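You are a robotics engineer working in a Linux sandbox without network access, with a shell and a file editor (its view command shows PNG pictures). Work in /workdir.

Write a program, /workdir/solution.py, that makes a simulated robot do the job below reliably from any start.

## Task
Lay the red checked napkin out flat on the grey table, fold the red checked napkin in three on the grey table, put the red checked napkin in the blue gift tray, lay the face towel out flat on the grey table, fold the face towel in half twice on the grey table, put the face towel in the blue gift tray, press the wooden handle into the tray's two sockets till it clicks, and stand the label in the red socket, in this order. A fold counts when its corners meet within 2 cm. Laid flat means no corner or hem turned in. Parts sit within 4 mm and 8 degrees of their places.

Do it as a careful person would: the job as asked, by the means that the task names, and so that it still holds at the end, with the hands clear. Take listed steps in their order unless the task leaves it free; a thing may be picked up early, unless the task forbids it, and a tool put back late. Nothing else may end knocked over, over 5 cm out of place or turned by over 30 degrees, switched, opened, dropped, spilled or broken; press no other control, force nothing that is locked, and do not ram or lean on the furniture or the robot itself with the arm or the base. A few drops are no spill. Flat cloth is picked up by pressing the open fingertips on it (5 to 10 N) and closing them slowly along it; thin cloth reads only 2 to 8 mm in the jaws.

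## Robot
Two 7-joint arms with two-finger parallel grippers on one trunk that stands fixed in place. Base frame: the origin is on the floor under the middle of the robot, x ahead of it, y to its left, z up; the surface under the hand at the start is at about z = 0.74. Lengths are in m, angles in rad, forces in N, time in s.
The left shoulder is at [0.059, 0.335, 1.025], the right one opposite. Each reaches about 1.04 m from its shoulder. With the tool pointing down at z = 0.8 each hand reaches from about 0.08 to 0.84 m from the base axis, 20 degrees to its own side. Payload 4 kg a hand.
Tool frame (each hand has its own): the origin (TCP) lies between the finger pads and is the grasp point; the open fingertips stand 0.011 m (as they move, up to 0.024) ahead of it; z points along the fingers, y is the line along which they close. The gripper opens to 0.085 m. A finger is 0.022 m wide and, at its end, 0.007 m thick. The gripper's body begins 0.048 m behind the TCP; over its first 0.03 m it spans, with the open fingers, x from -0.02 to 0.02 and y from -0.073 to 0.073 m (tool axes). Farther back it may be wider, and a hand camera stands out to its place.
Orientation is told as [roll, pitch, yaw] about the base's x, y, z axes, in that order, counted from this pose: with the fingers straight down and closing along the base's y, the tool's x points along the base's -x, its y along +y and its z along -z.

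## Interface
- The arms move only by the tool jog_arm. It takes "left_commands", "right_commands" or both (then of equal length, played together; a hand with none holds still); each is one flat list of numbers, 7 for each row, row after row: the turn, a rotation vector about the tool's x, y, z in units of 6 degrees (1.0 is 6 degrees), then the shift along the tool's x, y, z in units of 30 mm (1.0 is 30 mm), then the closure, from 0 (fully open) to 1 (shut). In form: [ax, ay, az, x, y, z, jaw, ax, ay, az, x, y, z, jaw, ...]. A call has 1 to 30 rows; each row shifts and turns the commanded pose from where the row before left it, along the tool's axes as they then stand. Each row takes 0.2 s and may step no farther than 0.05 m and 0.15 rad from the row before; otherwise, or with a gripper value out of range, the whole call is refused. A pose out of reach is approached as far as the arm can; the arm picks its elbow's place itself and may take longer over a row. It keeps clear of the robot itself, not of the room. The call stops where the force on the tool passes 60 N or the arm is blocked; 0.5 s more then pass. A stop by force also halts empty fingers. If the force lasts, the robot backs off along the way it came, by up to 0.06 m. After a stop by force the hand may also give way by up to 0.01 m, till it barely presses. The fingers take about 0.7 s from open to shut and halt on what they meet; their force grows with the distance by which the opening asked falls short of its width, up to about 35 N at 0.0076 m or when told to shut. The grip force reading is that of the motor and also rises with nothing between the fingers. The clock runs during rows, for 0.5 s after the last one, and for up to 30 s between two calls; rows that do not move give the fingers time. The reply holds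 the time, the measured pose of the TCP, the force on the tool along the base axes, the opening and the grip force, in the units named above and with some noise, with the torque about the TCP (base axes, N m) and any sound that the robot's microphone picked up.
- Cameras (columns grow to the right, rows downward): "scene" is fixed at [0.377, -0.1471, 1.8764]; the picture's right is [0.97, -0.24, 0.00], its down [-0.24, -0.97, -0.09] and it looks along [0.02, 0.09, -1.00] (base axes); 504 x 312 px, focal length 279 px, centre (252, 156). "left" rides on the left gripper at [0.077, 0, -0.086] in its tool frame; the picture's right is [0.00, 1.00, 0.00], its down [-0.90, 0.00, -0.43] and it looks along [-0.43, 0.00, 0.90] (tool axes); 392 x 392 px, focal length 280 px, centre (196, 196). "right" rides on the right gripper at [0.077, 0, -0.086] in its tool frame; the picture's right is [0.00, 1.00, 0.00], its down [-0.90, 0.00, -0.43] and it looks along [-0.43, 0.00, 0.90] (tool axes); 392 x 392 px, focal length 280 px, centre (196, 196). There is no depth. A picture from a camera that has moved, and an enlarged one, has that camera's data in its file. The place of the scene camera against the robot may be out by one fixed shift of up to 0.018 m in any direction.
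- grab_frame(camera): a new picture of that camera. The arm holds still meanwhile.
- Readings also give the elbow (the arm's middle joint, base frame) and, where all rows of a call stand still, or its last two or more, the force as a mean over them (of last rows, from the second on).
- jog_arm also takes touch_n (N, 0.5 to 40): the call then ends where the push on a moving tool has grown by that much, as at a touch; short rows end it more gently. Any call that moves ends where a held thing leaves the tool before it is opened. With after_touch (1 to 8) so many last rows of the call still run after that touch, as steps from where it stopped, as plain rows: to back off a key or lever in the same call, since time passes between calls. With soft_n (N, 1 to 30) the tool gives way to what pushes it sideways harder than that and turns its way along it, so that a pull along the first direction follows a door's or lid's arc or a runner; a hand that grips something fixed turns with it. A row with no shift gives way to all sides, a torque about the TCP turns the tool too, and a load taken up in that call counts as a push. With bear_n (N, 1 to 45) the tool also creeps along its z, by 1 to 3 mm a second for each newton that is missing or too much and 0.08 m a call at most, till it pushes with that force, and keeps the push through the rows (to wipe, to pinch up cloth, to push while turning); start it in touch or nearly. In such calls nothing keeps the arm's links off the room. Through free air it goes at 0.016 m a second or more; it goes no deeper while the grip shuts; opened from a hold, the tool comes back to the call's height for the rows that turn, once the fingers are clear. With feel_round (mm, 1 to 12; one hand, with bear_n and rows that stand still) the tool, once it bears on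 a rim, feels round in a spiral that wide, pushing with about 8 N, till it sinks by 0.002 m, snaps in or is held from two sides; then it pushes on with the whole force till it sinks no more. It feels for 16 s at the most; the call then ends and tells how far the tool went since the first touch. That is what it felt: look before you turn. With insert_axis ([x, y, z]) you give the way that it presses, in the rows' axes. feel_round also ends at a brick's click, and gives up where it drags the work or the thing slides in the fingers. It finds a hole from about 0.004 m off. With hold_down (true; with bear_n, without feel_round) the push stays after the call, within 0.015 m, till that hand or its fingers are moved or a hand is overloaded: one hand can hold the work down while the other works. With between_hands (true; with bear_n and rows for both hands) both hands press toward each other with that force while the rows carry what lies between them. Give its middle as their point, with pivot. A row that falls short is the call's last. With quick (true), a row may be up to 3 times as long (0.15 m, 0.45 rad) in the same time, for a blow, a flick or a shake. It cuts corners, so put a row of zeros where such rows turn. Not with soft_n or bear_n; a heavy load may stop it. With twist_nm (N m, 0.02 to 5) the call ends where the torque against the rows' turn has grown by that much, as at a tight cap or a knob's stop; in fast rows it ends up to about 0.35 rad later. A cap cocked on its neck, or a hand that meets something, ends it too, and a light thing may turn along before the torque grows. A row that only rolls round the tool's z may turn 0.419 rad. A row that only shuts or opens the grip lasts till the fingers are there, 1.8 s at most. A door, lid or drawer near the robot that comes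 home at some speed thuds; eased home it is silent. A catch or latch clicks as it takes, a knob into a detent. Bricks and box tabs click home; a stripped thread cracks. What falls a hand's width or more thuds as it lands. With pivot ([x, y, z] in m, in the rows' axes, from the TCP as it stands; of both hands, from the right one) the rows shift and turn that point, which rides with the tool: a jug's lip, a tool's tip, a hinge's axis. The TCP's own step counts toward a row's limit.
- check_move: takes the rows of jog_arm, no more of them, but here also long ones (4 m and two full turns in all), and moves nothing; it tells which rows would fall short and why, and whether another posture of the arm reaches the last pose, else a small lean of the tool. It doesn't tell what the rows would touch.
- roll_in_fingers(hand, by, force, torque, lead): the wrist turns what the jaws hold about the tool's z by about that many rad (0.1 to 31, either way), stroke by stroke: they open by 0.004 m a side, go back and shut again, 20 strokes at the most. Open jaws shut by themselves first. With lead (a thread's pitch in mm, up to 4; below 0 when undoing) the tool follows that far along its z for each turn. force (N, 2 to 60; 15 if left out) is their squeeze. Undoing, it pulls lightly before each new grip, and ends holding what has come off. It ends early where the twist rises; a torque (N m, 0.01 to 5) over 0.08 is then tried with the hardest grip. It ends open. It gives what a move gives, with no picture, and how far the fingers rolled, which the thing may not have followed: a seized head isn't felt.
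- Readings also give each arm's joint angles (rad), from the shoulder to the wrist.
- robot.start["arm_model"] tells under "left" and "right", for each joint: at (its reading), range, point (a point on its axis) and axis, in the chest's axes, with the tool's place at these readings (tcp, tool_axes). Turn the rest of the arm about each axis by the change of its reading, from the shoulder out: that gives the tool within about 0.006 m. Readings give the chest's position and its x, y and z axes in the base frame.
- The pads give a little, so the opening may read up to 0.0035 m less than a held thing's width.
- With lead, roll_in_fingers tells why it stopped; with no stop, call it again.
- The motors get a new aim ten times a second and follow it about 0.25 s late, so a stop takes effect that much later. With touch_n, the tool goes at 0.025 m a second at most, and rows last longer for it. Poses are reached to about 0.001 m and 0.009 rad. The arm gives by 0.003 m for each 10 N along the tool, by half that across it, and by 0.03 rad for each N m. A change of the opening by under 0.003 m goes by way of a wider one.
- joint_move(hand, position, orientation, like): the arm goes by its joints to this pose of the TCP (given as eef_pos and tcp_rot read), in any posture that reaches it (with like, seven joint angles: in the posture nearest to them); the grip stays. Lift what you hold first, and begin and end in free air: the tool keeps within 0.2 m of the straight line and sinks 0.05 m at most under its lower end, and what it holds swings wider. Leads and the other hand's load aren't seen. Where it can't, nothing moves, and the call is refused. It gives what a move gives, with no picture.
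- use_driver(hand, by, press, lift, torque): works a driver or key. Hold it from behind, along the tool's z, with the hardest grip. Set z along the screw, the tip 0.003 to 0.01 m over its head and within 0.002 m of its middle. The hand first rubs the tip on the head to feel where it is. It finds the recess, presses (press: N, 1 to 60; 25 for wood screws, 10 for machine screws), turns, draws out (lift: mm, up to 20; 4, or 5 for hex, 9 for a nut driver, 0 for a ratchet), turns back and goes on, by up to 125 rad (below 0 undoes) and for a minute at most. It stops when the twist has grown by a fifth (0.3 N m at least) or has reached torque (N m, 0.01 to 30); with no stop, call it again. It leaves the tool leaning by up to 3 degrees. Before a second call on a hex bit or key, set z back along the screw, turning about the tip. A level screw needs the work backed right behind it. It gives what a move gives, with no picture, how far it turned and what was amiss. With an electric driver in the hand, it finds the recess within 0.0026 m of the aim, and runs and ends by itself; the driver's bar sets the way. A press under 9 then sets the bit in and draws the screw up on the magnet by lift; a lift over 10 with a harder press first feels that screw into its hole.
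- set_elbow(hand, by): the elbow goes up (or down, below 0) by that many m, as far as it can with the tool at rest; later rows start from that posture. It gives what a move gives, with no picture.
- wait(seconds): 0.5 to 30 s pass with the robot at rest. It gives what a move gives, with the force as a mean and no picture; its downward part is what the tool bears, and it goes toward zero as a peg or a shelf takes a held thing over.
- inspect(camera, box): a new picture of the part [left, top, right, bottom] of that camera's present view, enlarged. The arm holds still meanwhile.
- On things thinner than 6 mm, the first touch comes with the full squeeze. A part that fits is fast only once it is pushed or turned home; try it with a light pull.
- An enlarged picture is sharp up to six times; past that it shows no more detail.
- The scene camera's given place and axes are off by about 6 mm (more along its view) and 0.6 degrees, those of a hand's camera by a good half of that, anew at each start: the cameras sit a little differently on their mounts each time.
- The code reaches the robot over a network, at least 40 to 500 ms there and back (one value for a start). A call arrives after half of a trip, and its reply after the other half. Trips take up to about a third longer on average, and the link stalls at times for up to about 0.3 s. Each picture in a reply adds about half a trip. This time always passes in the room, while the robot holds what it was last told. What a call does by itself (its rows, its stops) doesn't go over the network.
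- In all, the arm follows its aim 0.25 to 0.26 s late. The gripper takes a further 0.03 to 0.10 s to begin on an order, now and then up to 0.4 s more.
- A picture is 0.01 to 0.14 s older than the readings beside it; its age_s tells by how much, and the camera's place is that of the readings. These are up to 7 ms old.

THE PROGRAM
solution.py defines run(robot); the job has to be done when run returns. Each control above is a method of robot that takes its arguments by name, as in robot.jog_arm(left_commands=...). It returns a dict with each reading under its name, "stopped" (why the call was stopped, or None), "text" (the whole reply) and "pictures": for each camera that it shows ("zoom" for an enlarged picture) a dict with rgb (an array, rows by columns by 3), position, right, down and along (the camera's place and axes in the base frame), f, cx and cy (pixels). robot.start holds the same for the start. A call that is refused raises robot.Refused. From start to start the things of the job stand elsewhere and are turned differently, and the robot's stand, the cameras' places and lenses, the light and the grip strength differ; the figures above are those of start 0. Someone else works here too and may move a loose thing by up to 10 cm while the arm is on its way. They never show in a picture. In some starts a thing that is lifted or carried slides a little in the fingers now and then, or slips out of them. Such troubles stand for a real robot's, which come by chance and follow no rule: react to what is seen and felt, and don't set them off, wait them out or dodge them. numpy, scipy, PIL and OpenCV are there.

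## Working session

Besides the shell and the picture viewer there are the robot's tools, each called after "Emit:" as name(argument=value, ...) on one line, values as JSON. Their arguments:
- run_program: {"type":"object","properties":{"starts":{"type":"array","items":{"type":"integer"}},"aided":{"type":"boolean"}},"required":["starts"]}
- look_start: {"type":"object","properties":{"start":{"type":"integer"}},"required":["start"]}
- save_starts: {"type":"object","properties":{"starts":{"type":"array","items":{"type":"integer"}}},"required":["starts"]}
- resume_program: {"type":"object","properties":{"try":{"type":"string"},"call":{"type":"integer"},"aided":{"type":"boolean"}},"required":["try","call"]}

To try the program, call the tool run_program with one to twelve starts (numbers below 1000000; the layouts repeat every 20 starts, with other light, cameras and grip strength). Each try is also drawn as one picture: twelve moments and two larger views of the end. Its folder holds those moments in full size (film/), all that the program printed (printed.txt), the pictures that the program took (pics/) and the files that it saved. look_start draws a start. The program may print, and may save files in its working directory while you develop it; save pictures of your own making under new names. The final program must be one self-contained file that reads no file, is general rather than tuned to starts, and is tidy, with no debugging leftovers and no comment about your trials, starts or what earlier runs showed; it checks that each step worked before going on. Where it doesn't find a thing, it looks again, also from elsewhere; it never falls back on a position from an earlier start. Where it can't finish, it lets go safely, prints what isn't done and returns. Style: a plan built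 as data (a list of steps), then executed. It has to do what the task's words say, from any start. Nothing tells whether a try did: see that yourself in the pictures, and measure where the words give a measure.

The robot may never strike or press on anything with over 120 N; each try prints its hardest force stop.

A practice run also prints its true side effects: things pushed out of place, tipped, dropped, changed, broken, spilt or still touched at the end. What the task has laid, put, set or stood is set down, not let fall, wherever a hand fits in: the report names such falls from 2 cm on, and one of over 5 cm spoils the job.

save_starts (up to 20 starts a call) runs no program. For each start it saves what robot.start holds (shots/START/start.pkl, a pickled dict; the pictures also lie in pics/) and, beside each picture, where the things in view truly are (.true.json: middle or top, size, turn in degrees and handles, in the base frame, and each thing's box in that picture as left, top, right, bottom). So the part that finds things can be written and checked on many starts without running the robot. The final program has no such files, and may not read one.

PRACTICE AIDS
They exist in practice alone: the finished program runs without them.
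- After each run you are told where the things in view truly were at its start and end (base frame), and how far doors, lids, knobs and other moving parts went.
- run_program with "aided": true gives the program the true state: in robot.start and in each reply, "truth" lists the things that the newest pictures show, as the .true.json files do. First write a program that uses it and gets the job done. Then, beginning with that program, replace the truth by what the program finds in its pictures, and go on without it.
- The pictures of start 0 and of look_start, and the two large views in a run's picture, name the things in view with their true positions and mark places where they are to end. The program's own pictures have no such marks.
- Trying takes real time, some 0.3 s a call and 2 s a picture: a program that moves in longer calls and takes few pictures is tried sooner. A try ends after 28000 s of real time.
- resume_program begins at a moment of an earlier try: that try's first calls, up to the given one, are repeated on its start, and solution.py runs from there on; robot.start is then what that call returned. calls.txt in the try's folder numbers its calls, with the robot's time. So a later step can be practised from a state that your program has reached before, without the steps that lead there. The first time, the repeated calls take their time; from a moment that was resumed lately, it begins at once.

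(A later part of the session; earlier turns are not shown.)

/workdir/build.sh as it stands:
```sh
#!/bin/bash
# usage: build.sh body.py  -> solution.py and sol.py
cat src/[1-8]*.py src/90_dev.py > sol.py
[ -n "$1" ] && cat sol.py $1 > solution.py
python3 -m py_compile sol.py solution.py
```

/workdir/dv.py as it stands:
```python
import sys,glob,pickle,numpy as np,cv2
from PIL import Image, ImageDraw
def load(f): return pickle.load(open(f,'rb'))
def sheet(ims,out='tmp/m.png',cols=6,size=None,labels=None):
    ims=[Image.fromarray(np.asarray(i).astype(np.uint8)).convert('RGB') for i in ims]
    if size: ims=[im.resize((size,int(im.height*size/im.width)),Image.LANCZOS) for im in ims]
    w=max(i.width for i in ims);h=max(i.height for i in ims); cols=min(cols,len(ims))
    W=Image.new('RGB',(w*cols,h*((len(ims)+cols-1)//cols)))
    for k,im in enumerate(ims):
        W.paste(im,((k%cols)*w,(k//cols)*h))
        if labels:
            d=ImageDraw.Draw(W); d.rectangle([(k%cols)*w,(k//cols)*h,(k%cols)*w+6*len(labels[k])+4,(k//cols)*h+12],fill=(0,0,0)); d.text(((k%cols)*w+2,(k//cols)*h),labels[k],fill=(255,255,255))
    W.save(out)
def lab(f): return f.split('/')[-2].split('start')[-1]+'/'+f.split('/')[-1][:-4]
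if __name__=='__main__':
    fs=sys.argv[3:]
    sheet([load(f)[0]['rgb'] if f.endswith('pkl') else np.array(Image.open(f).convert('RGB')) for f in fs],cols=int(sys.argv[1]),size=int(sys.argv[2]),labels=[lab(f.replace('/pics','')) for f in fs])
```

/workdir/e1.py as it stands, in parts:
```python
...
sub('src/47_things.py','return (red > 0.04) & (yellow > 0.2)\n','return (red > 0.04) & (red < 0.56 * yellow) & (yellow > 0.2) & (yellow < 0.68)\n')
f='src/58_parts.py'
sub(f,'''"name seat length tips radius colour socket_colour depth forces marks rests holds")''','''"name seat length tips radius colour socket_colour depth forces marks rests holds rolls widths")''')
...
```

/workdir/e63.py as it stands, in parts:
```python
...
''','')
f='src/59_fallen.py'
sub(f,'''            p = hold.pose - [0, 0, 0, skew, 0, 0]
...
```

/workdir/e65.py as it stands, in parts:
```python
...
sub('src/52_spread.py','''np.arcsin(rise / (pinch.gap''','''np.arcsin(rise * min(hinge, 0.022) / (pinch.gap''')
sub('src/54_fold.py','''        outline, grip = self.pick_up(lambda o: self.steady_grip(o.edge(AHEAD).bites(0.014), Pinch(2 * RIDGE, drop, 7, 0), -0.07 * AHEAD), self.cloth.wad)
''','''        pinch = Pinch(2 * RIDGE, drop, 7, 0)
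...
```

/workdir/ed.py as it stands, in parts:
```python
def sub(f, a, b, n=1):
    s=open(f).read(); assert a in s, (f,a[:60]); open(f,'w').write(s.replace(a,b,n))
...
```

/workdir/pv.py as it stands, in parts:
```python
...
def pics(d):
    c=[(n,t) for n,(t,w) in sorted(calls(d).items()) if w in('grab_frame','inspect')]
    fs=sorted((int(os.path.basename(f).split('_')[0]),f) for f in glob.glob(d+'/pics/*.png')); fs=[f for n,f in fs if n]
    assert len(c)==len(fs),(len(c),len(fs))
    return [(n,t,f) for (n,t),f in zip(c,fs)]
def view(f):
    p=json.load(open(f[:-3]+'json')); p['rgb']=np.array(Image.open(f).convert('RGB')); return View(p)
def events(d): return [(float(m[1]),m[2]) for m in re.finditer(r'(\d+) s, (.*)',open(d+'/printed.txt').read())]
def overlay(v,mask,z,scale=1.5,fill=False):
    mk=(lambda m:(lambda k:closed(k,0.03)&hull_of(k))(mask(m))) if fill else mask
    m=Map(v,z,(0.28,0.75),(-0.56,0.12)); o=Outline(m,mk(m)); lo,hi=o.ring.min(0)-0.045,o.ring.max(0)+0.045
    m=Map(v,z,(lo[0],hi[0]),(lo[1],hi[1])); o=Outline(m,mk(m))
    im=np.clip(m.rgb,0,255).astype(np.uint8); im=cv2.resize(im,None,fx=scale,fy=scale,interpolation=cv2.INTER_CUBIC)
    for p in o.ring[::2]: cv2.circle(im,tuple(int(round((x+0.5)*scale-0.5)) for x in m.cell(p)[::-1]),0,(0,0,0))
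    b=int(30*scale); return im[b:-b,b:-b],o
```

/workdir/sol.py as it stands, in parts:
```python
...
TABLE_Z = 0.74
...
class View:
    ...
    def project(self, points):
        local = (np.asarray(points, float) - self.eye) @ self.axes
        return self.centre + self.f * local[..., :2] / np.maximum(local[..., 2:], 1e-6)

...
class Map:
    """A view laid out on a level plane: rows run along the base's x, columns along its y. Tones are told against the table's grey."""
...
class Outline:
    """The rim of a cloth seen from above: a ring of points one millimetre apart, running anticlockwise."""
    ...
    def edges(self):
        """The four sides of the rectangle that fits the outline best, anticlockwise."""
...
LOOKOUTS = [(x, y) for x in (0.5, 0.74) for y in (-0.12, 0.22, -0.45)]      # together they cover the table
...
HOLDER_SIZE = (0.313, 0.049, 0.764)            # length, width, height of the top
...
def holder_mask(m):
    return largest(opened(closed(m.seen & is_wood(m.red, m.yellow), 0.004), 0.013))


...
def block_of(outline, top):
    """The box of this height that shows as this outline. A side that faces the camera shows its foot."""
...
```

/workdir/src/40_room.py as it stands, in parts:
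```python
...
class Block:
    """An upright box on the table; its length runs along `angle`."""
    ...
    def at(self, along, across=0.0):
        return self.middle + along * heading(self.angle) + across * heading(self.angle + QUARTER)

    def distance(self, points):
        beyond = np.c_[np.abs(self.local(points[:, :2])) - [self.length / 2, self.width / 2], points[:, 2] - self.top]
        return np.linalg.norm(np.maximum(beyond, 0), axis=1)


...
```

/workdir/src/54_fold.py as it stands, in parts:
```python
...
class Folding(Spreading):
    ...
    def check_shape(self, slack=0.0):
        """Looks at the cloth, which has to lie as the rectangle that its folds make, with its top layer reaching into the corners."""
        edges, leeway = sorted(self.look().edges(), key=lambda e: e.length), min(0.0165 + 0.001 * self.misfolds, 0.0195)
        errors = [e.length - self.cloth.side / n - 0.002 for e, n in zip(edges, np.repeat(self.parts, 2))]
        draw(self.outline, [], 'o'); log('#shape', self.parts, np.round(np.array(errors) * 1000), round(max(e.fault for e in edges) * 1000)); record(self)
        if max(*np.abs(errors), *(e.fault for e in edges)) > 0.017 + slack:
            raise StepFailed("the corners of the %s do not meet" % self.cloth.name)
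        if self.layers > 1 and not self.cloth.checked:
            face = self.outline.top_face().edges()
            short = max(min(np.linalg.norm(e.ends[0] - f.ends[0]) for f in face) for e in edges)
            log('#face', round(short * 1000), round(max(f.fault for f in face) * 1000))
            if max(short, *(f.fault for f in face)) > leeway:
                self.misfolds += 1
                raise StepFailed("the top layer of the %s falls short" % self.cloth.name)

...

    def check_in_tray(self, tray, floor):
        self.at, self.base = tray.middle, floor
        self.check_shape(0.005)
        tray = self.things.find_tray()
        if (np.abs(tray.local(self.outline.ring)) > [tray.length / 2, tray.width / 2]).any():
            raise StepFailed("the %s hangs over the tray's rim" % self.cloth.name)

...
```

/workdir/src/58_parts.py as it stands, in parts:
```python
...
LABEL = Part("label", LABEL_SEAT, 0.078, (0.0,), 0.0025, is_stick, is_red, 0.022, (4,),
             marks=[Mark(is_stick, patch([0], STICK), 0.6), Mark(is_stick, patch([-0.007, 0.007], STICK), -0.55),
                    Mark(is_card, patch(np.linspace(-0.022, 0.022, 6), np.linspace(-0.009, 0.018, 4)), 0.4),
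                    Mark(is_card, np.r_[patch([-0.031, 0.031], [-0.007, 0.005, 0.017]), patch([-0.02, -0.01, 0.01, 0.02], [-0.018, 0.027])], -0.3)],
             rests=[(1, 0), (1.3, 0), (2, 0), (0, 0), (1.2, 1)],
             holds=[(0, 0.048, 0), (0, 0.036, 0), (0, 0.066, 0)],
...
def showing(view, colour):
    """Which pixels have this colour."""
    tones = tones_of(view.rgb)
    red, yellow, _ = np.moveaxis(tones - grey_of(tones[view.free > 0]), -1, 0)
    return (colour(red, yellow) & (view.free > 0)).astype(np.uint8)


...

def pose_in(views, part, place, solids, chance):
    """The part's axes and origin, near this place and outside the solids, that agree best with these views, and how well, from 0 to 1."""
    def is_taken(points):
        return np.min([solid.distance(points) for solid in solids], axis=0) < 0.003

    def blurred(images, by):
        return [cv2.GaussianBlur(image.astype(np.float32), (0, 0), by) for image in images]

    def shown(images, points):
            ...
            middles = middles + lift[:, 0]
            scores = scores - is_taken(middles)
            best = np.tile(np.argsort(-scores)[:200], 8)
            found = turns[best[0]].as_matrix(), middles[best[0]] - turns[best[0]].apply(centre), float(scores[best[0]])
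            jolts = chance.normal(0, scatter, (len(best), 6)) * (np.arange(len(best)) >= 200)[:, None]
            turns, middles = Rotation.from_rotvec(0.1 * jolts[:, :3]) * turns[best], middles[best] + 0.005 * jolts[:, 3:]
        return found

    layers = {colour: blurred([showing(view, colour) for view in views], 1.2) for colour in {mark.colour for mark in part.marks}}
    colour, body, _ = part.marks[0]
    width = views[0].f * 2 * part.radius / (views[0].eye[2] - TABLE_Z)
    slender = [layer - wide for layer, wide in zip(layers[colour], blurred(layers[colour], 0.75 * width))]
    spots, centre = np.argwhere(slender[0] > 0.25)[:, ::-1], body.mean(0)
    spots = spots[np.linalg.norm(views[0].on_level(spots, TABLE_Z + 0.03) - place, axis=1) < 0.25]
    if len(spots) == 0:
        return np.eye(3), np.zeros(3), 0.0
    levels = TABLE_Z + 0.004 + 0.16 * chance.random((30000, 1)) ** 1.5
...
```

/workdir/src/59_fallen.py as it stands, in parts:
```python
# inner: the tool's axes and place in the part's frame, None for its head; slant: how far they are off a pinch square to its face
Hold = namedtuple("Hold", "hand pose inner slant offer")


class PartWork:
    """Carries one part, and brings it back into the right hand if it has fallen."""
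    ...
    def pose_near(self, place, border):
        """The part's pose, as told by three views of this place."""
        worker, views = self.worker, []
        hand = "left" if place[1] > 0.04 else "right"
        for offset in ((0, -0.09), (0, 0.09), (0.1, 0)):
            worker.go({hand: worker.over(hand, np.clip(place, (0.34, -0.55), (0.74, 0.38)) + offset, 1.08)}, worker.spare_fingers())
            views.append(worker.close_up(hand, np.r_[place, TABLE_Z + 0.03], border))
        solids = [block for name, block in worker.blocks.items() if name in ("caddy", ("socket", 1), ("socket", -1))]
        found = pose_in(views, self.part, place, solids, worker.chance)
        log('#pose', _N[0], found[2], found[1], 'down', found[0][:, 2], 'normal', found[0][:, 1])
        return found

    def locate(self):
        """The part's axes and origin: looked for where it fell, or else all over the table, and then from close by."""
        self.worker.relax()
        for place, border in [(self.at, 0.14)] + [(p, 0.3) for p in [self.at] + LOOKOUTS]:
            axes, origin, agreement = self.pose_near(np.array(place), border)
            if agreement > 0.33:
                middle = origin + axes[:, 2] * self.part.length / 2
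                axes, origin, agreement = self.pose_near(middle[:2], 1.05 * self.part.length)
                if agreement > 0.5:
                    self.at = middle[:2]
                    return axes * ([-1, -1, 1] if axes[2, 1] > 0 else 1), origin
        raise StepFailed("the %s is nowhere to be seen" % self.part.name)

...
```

```bash
cd /workdir; cat src/60_fitting.py; cat runs/037_start219/printed.txt; cat t45.py; cat ed.py
```

```text
WRIGGLES = (0.0016, 0.0026, 0.0036)           # radii of the spiral in which a part is drawn out of the holder
FEELS = [np.zeros(2)] + [r * heading(QUARTER + k * np.pi + turn) for r in (0.0017, 0.0033) for turn in (0, 1.05, -1.05) for k in (0, 1)]


class Fitting(PartWork):
    """Takes one part out of the holder and sets it into the tray's sockets."""

    def __init__(self, things, part):
        super().__init__(things, part)
        self.held = self.as_gripped = Held(np.array([0, 0, part.length]), np.eye(3))

    def socket_near(self, place, yaw):
        """The middle of the socket's hole, seen from right above it."""
        worker, target = self.worker, np.r_[place, SOCKET_TOP]
        past_part = np.r_[0.05 * heading(yaw + QUARTER), 0.1] * self.arms.holding(self.hand)
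        for height in (0.22, 0.26, 0.3):
            worker.go({self.hand: shifted(camera_at(target + [0, 0, height], target, yaw), *past_part)}, worker.spare_fingers())
            m = Map(worker.close_up(self.hand, target, 0.025), SOCKET_TOP, *np.column_stack([target[:2] - 0.026, target[:2] + 0.026]))
            face = largest(opened(self.part.socket_colour(m.red, m.yellow) & m.seen, 0.001))
            if face.sum() > 100:
                hole = largest(opened(hull_of(face) & (m.light < np.percentile(m.light[face], 70) - 0.55), 0.001))
                log('socket', face.sum(), hole.sum(), m.place(np.argwhere(hole).mean(0)), m.place(np.argwhere(hull_of(face)).mean(0)), place)
                if 15 < hole.sum() < 170:
                    return m.place(np.argwhere(hole).mean(0))
                target[:2] = m.place(np.argwhere(face).mean(0))
        raise StepFailed("the socket for the %s is not to be seen" % self.part.name)

    def sockets(self):
        """The places of the part's sockets, and the yaw in which it goes into them."""
        tray = self.things.find_tray()
        yaw = nearest_turn(tray.angle + QUARTER, -QUARTER, np.pi)
        if len(self.part.tips) == 1:
            return [self.socket_near(tray.at(RED_SOCKET), yaw)], yaw
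        a, b = (self.socket_near(tray.at(0, across), 0.0) for across in self.part.tips)
        return [a, b], nearest_turn(bearing(a - b), yaw, np.pi)

    def load(self):
        """The mean weight on the hand."""
        return -self.arms.note(self.worker.robot.wait(seconds=2))[self.hand + "_mean force"][2]

    def draw_out(self, p, idle):
        """Wriggles the part up from this pose, and sets the holder down again if its weight comes along; tells whether the part came free."""
        arms, hand = self.arms, self.hand
        for radius in WRIGGLES:
            heights = np.linspace(arms.aim[hand][2] - p[2], 0.027, 25)
            arms.play({hand: [shifted(p, *(radius * heading(k)), dz) for k, dz in enumerate(heights)] + [shifted(p, dz=0.03)]})
            if self.load() < idle + 0.7 * len(self.part.tips):
                return True
            arms.move({hand: p}, speed=0.025, touch_n=5)
        return False

    def take(self):
        """Grips the part in the holder with the tool upright and draws it out."""
        arms, hand = self.arms, self.hand
        for _ in range(3):
            holder = self.things.find_holder()
            p = pose(holder.at(self.part.seat), FOOT_Z + self.part.length, nearest_turn(holder.angle, -QUARTER, np.pi))
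            if self.worker.go({hand: [np.r_[p[:2], 1.02, p[3:]], shifted(p, dz=0.04)]}, {hand: 0.04}):
                idle = self.load()
                arms.move({hand: p}, speed=0.025, touch_n=4)
                if self.shut_on_head(p) and self.draw_out(p, idle):
                    self.things.loaded, self.loose = False, True
                    return self.move(shifted(p, dz=0.07))
            arms.hold({hand: 0.04})
            arms.move({hand: shifted(arms.aim[hand], dz=0.12)})
        raise StepFailed("the %s is not to be had from the holder" % self.part.name)

    def gauge(self):
        """Holds the part low over the bare table, where the other hand's camera measures how it sits in the fingers.

        If its tips do not show, it is taken to sit as it was gripped."""
        arms, hand, part, lane = self.arms, self.hand, self.part, self.worker.lane
        p = pose((0.44, lane + 0.03), TABLE_Z + 0.033 + part.length, -QUARTER)
        self.move([np.r_[p[:2], arms.aim[hand][2], p[3:]], p], speed=0.12)
        tool = arms.measured(hand)
        tips = tool[:3] + np.array([(x, 0, part.length) for x in part.tips]) @ axes_of(tool).T
        sights = [[] for _ in tips]
        for x in (0.28, 0.6, 0.22, 0.54):
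            eye = np.array([x, lane + 0.27, 1.0])
            arms.move({other(hand): camera_at(eye, tips.mean(0), 0.0)})
            for tip, found in zip(tips, sights):
                view = self.worker.close_up(other(hand), tip - 0.012 * DOWN, 0.035)
                shaft = shaft_in(view, tip, part.colour)
                if shaft:
                    found.append((view.eye, *shaft))
            if all(len(found) > 1 and np.ptp([eye[0] for eye, _, _ in found]) > 0.2 for found in sights):
                break
        else:
            log('#ungauged')
            return self.as_gripped
        ends, ways = [], []
        for found in sights:
            eyes, normals, rays = np.moveaxis(found, 1, 0)
            planes = np.vstack([normals, 0.05 * np.cross(normals, rays)])
            through = np.vstack([eyes, eyes + [part.radius * unit(ray * [1, 1, 0]) for ray in rays]])
            ends.append((np.linalg.lstsq(planes, (planes * through).sum(1), rcond=None)[0] - tool[:3]) @ axes_of(tool))
            ways.append(np.linalg.svd(normals)[2][-1] @ axes_of(tool))
        point = np.mean(ends, axis=0)
        log('gauge', np.array(ends) * 1000, np.array(ways))
        if len(ends) == 2:
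            along = unit(ends[1] - ends[0])
            down = unit(point - along * (point @ along))
        else:
            down = ways[0] * np.sign(ways[0][2])
            along = unit(np.cross([0, 1, 0], down))
        return Held(point, np.column_stack([along, np.cross(down, along), down]))

    def tips(self):
        tool = self.arms.measured(self.hand)
        return tool[:3] + axes_of(tool) @ self.held.point

    def depth(self):
        """How far the tips are below the sockets' tops."""
        return SOCKET_TOP - self.tips()[2]

    def rise(self):
        self.move(shifted(self.arms.aim[self.hand], dz=self.depth() + 0.03), speed=0.06)

    def feel_in(self, middle, yaw):
        """Carries the part over, well away from the table's edge, and feels for the sockets with light touches round their place."""
        arms, hand = self.arms, self.hand
        axes = axes_of(pose(middle, 0, yaw)) @ self.held.axes.T
        p = pose_of(axes, np.r_[middle, SOCKET_TOP + 0.009] - axes @ self.held.point, yaw)
        self.rise()
        x, (_, y, z) = max(p[0], TABLE_X[0] + 0.13), arms.aim[hand][:3]
        self.move([np.r_[x, y, z, p[3:]], np.r_[x, p[1], z, p[3:]], np.r_[p[:2], z, p[3:]], p], speed=0.12)
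        for offset in FEELS:
            for _ in range(2):
                self.move(arms.aim[hand] + np.clip(shifted(p, *offset) - arms.measured(hand), -0.015, 0.015))
            log('miss', (self.tips() - [*middle, SOCKET_TOP]) * 1000, nearest_turn(arms.measured(hand)[3] - p[3], 0))
            self.move(shifted(arms.aim[hand], dz=-0.016 - self.part.depth), speed=0.015, touch_n=3)
            log('depth', self.depth(), arms.force(hand))
            if self.depth() > 0.006:
                return bool(arms.reading["stopped"])
        return False

    def bring_in(self):
        """Gets the part into the right hand and its tips into the sockets; tells whether they went in."""
        arms, hand, hold = self.arms, self.hand, None
        if self.loose and not arms.holding(hand):
            hold, self.held = self.make_ready(), self.as_gripped
            seat = self.things.tray.at(RED_SOCKET if self.part is LABEL else 0)
            if not hold and self.depth() > 0.006 and np.linalg.norm(self.tips()[:2] - seat) < 0.009:
                return True
        if arms.holding(hand):
            self.rise()
        sockets, yaw = self.sockets()
        if hold:
            self.hand_over(hold)
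        elif not self.loose:
            self.take()
        self.held = self.gauge()
        return self.feel_in(np.mean(sockets, axis=0), yaw)

    def press_home(self, clicks):
        """Presses the part in, harder and with a new grip for as long as no click is heard; tells whether it is home."""
        arms, hand = self.arms, self.hand
        for count, force in enumerate(self.part.forces):
            if count:
                arms.hold({hand: 0.016})
                arms.hold({hand: 0}, 3)
            arms.hold({hand: 0}, 8, bear_n=force)
            log('pressed', force, self.depth(), arms.force(hand))
            if arms.clicks > clicks:
                return True
        return self.depth() > self.part.depth - 0.005

    def is_seen_in_red_socket(self):
        """Whether the part's straight shaft is seen to stand there."""
        worker, tray = self.worker, self.things.find_tray()
        target = np.r_[tray.at(RED_SOCKET), SOCKET_TOP]
        for turn in (0.6, -0.6, 1.2, -1.2):
            eye = target + np.r_[-0.12 * heading(tray.angle + turn), 0.26]
            if eye[0] > 0.25 and worker.go({self.hand: camera_at(eye, target, -QUARTER)}, worker.spare_fingers()):
                view = worker.close_up(self.hand, target - 0.012 * DOWN, 0.035)
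                shaft = shaft_in(view, target, self.part.colour)
                log('seen in', turn, shaft and (np.linalg.norm(np.cross(shaft[1], target - view.eye)), shaft[0][2]))
                if shaft and np.linalg.norm(np.cross(shaft[1], target - view.eye)) < 0.01 and abs(shaft[0][2]) < 0.14:
                    return True
        return False

    def fit(self):
        arms, hand = self.arms, self.hand
        for _ in range(6):
            clicks = arms.clicks
            if self.bring_in():
                home = self.press_home(clicks)
                arms.hold({hand: 0.035})
                arms.move({hand: shifted(arms.aim[hand], dz=0.13)})
                if home if self.part is HANDLE else self.is_seen_in_red_socket():
                    return
                break
        raise StepFailed("the %s does not go home" % self.part.name)


6 s, done: bring the arms into their easy posture.
35 s, done: calibrate the left camera.
74 s, done: calibrate the right camera.
96 s, done: survey the table.
124 s, done: slide the holder out of the way.
866 s, done: lay the red checked napkin out flat.
898 s, could not fold the red checked napkin in three: the corners of the red checked napkin do not meet.
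1951 s, done: lay the red checked napkin out flat.
1983 s, could not fold the red checked napkin in three: the corners of the red checked napkin do not meet.
2257 s, done: lay the red checked napkin out flat.
2289 s, could not fold the red checked napkin in three: the corners of the red checked napkin do not meet.
2897 s, done: lay the red checked napkin out flat.
2930 s, could not fold the red checked napkin in three: the corners of the red checked napkin do not meet.
3030 s, could not lay the red checked napkin out flat: the red checked napkin does not come to lie flat.
3060 s, done: slide the holder back to its place.
3063 s, done: slide the mats back to their places.
3067 s, done: take the hands clear.
Not done: lay the red checked napkin out flat; fold the red checked napkin in three; put the red checked napkin in the tray; lay the face towel out flat; fold the face towel in half; fold the face towel in half again; put the face towel in the tray; slide the holder within reach; press the wooden handle into the tray's sockets; stand the label in the red socket.
from pv import *
import sys
ims=[];labs=[]
R=sys.argv[1]
for d in sorted(glob.glob(f'runs/{R}_start*')):
    k=d[-3:]; P=pics(d)
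    for t,e in events(d):
        tray='napkin in the tray' in e
        if 'napkin in three' in e or tray:
            c=[p for p in P if p[1]>t-0.6 and 'zoom' in p[2]][:1]
            if tray and 'done' in e: c=[p for p in P if p[1]<t-0.6 and 'zoom' in p[2]][-1:]
            if not c: continue
            try: im,o=overlay(view(c[-1][2]),napkin_mask,0.746,1.3,tray)
            except Exception as x: print(k,e,x); continue
            E=o.edges()
            ims.append(np.rot90(im) if im.shape[0]<im.shape[1] else im); labs.append(f"{k}{'BAD' if 'could' in e else 'ok'} "+' '.join('%.0f'%(x*1000) for x in sorted(e.length for e in E))+' %.0f'%(1000*max(e.fault for e in E)))
sheet([i[:410,:160] for i in ims],cols=11,labels=labs)
def sub(f, a, b, n=1):
    s=open(f).read(); assert a in s, (f,a[:60]); open(f,'w').write(s.replace(a,b,n))
def between(f, a, b, new):
    s=open(f).read(); i=s.index(a); j=s.index(b,i) if b else len(s); open(f,'w').write(s[:i]+new+s[j:])
```

```bash
cd /workdir; cat > e38.py <<'E'
from ed import *
f='src/58_parts.py'
sub(f,'def pose_in(views, part, place, solids, chance):','def pose_in(views, part, place, solids, holder, chance):')
sub(f,'''    def blurred(images, by):''','''    def telling(view, colour):
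        """Where this colour shows; the holder's wood is too like the stick's to count."""
        mask = showing(view, colour)
        if colour is is_stick:
            cv2.fillConvexPoly(mask, cv2.convexHull(view.project(holder.corners(0.003)).astype(np.int32)), 0)
        return mask

    def blurred(images, by):''')
sub(f,'blurred([showing(view, colour) for view in views], 1.2)','blurred([telling(view, colour) for view in views], 1.2)')
f='src/40_room.py'
sub(f,'''    def distance(self, points):''','''    def corners(self, border):
        return np.array([np.r_[self.at(end * (self.length / 2 + border), side * (self.width / 2 + border)), z]
                         for end, side, z in itertools.product((1, -1), (1, -1), (TABLE_Z, self.top))])

    def distance(self, points):''')
f='src/59_fallen.py'
sub(f,'place, solids, worker.chance)','place, solids, self.things.holder, worker.chance)')
sub(f,'''        for place, border in [(self.at, 0.14)] + [(p, 0.3) for p in [self.at] + LOOKOUTS]:''',
'''        grid = sorted(SEARCH_GRID, key=lambda place: np.linalg.norm(np.subtract(place, self.at)))
        for place, border in [(self.at, 0.14)] + [(p, 0.3) for p in [self.at] + grid]:''')
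sub(f,'''Hold = namedtuple("Hold", "hand pose inner slant offer")
''','''Hold = namedtuple("Hold", "hand pose inner slant offer")

SEARCH_GRID = [(x, y) for x in (0.37, 0.55, 0.74) for y in (-0.53, -0.31, -0.08, 0.2)]      # each spot is in all the views of one of these
''')
f='src/54_fold.py'
sub(f,'min(0.0165 + 0.001 * self.misfolds, 0.0195)','min(0.0167 + 0.001 * self.misfolds, 0.0195)')
sub(f,'''> 0.017 + slack:
''','''> leeway + slack:
            self.misfolds += 1
''')
sub(f,'''    def check_in_tray(self, tray, floor):
        self.at, self.base = tray.middle, floor
        self.check_shape(0.005)''','''    def check_in_tray(self, tray, floor):
        """A pale hem is lost against the tray's weave, so a checked cloth looks narrower there than it is."""
        self.at, self.base = tray.middle, floor
        self.check_shape(0.008 if self.cloth.checked else 0.005)''')
E
python3 e38.py; ./build.sh; cat > t48.py <<'E'
from pv import *
import sys,time
d='runs/037_start202'
def V(ns): return [view(glob.glob(f'{d}/pics/{n}_*.png')[0]) for n in ns]
v=V([625])[0]
m=Map(v,0.764,(0.5,0.7),(-0.3,0.1)); b=block_of(Outline(m,holder_mask(m)),0.764); print(b.middle,b.angle,b.length,b.width)
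H=Block(b.middle,b.angle,*HOLDER_SIZE)
S=[Block((0.8,0.3),0,.1,.1,.85)]
for ns,pl in (([621,623,625],(0.45,-0.1)),([627,630,632],(0.6,0)),([652,654,656],(0.61,-0.1)),([671,673,675],(0.5,-0.12)),([671,691,634],(0.37,-0.31)),([689,691,693],(0.5,-0.45))):
    t=time.time(); a,o,s=pose_in(V(ns),LABEL,np.array(pl),S,H,np.random.default_rng(0)); print(ns,np.round(o,3),np.round(a[:,2],2),round(s,2),round(time.time()-t,1))
E
python3 t48.py 2>&1 | tail; ls runs/037_start200 runs/037_start200/film; nproc
```

```text
[ 0.610763   -0.11550768] -1.568205155003302 0.3183740133611209 0.05047471810347545
[621, 623, 625] [0. 0. 0.] [0. 0. 1.] 0.0 0.1
[627, 630, 632] [0. 0. 0.] [0. 0. 1.] 0.0 0.1
[652, 654, 656] [0. 0. 0.] [0. 0. 1.] 0.0 0.1
[671, 673, 675] [ 0.388 -0.247  0.75 ] [ 0.43 -0.9  -0.08] 0.53 1.9
[671, 691, 634] [ 0.585 -0.409  0.763] [-0.24 -0.96  0.17] 0.29 2.0
[689, 691, 693] [ 0.426 -0.402  0.814] [ 0.08  0.3  -0.95] 0.31 1.9
runs/037_start200:
calls.txt
film
film.png
pics
printed.txt
solution.py

runs/037_start200/film:
00_0s.png
01_46s.png
02_72s.png
03_113s.png
04_167s.png
05_212s.png
06_298s.png
07_375s.png
08_524s.png
09_724s.png
10_803s.png
11_930s.png
2
```

```bash
cd /workdir; cat > t49.py <<'E'
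from pv import *
import sys
ims=[];labs=[]
R=sys.argv[1]
for d in sorted(glob.glob(f'runs/{R}_start*')):
    k=d[-3:]; P=pics(d)
    for t,e in events(d):
        tray='towel in the tray' in e
        if 'towel in half' in e or tray:
            c=[p for p in P if p[1]>t-0.6 and 'zoom' in p[2]][:1]
            if tray and 'done' in e: c=[p for p in P if p[1]<t-0.6 and 'zoom' in p[2]][-1:]
            if not c: continue
            try: im,o=overlay(view(c[-1][2]),towel_mask,0.758 if tray else 0.747,1.3,False)
            except Exception as x: print(k,e,x); continue
            E=o.edges()
            ims.append(np.rot90(im) if im.shape[0]<im.shape[1] else im); labs.append(f"{k}{'BAD' if 'could' in e else 'ok'} "+' '.join('%.0f'%(x*1000) for x in sorted(e.length for e in E))+' %.0f'%(1000*max(e.fault for e in E)))
sheet(ims,cols=9,size=205,labels=labs)
E
python3 t49.py 037; grep -h "could not" runs/037_start*/printed.txt | sed 's/^[0-9]* s, //' | sort | uniq -c; tail -qn1 runs/037_start*/calls.txt | cut -c1-20
```

```text
      2 could not fold the face towel in half again: the top layer of the face towel falls short.
      2 could not fold the face towel in half: the top layer of the face towel falls short.
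      6 could not fold the red checked napkin in three: the corners of the red checked napkin do not meet.
      1 could not lay the red checked napkin out flat: the red checked napkin does not come to lie flat.
      1 could not put the face towel in the tray: the top layer of the face towel falls short.
      2 could not put the red checked napkin in the tray: the corners of the red checked napkin do not meet.
      1 could not stand the label in the red socket: the label is not to be picked up again.
      6 could not stand the label in the red socket: the label is nowhere to be seen.
      3 could not stand the label in the red socket: the label slipped out of the fingers.
516 930.0 s jog_arm
1314 2002.6 s jog_ar
491 870.1 s jog_arm
672 1384.5 s jog_arm
978 1810.7 s jog_arm
680 1257.4 s jog_arm
730 1356.8 s jog_arm
687 1384.0 s jog_arm
712 1444.5 s jog_arm
935 1992.8 s jog_arm
962 2045.7 s jog_arm
1697 3066.7 s jog_ar
```

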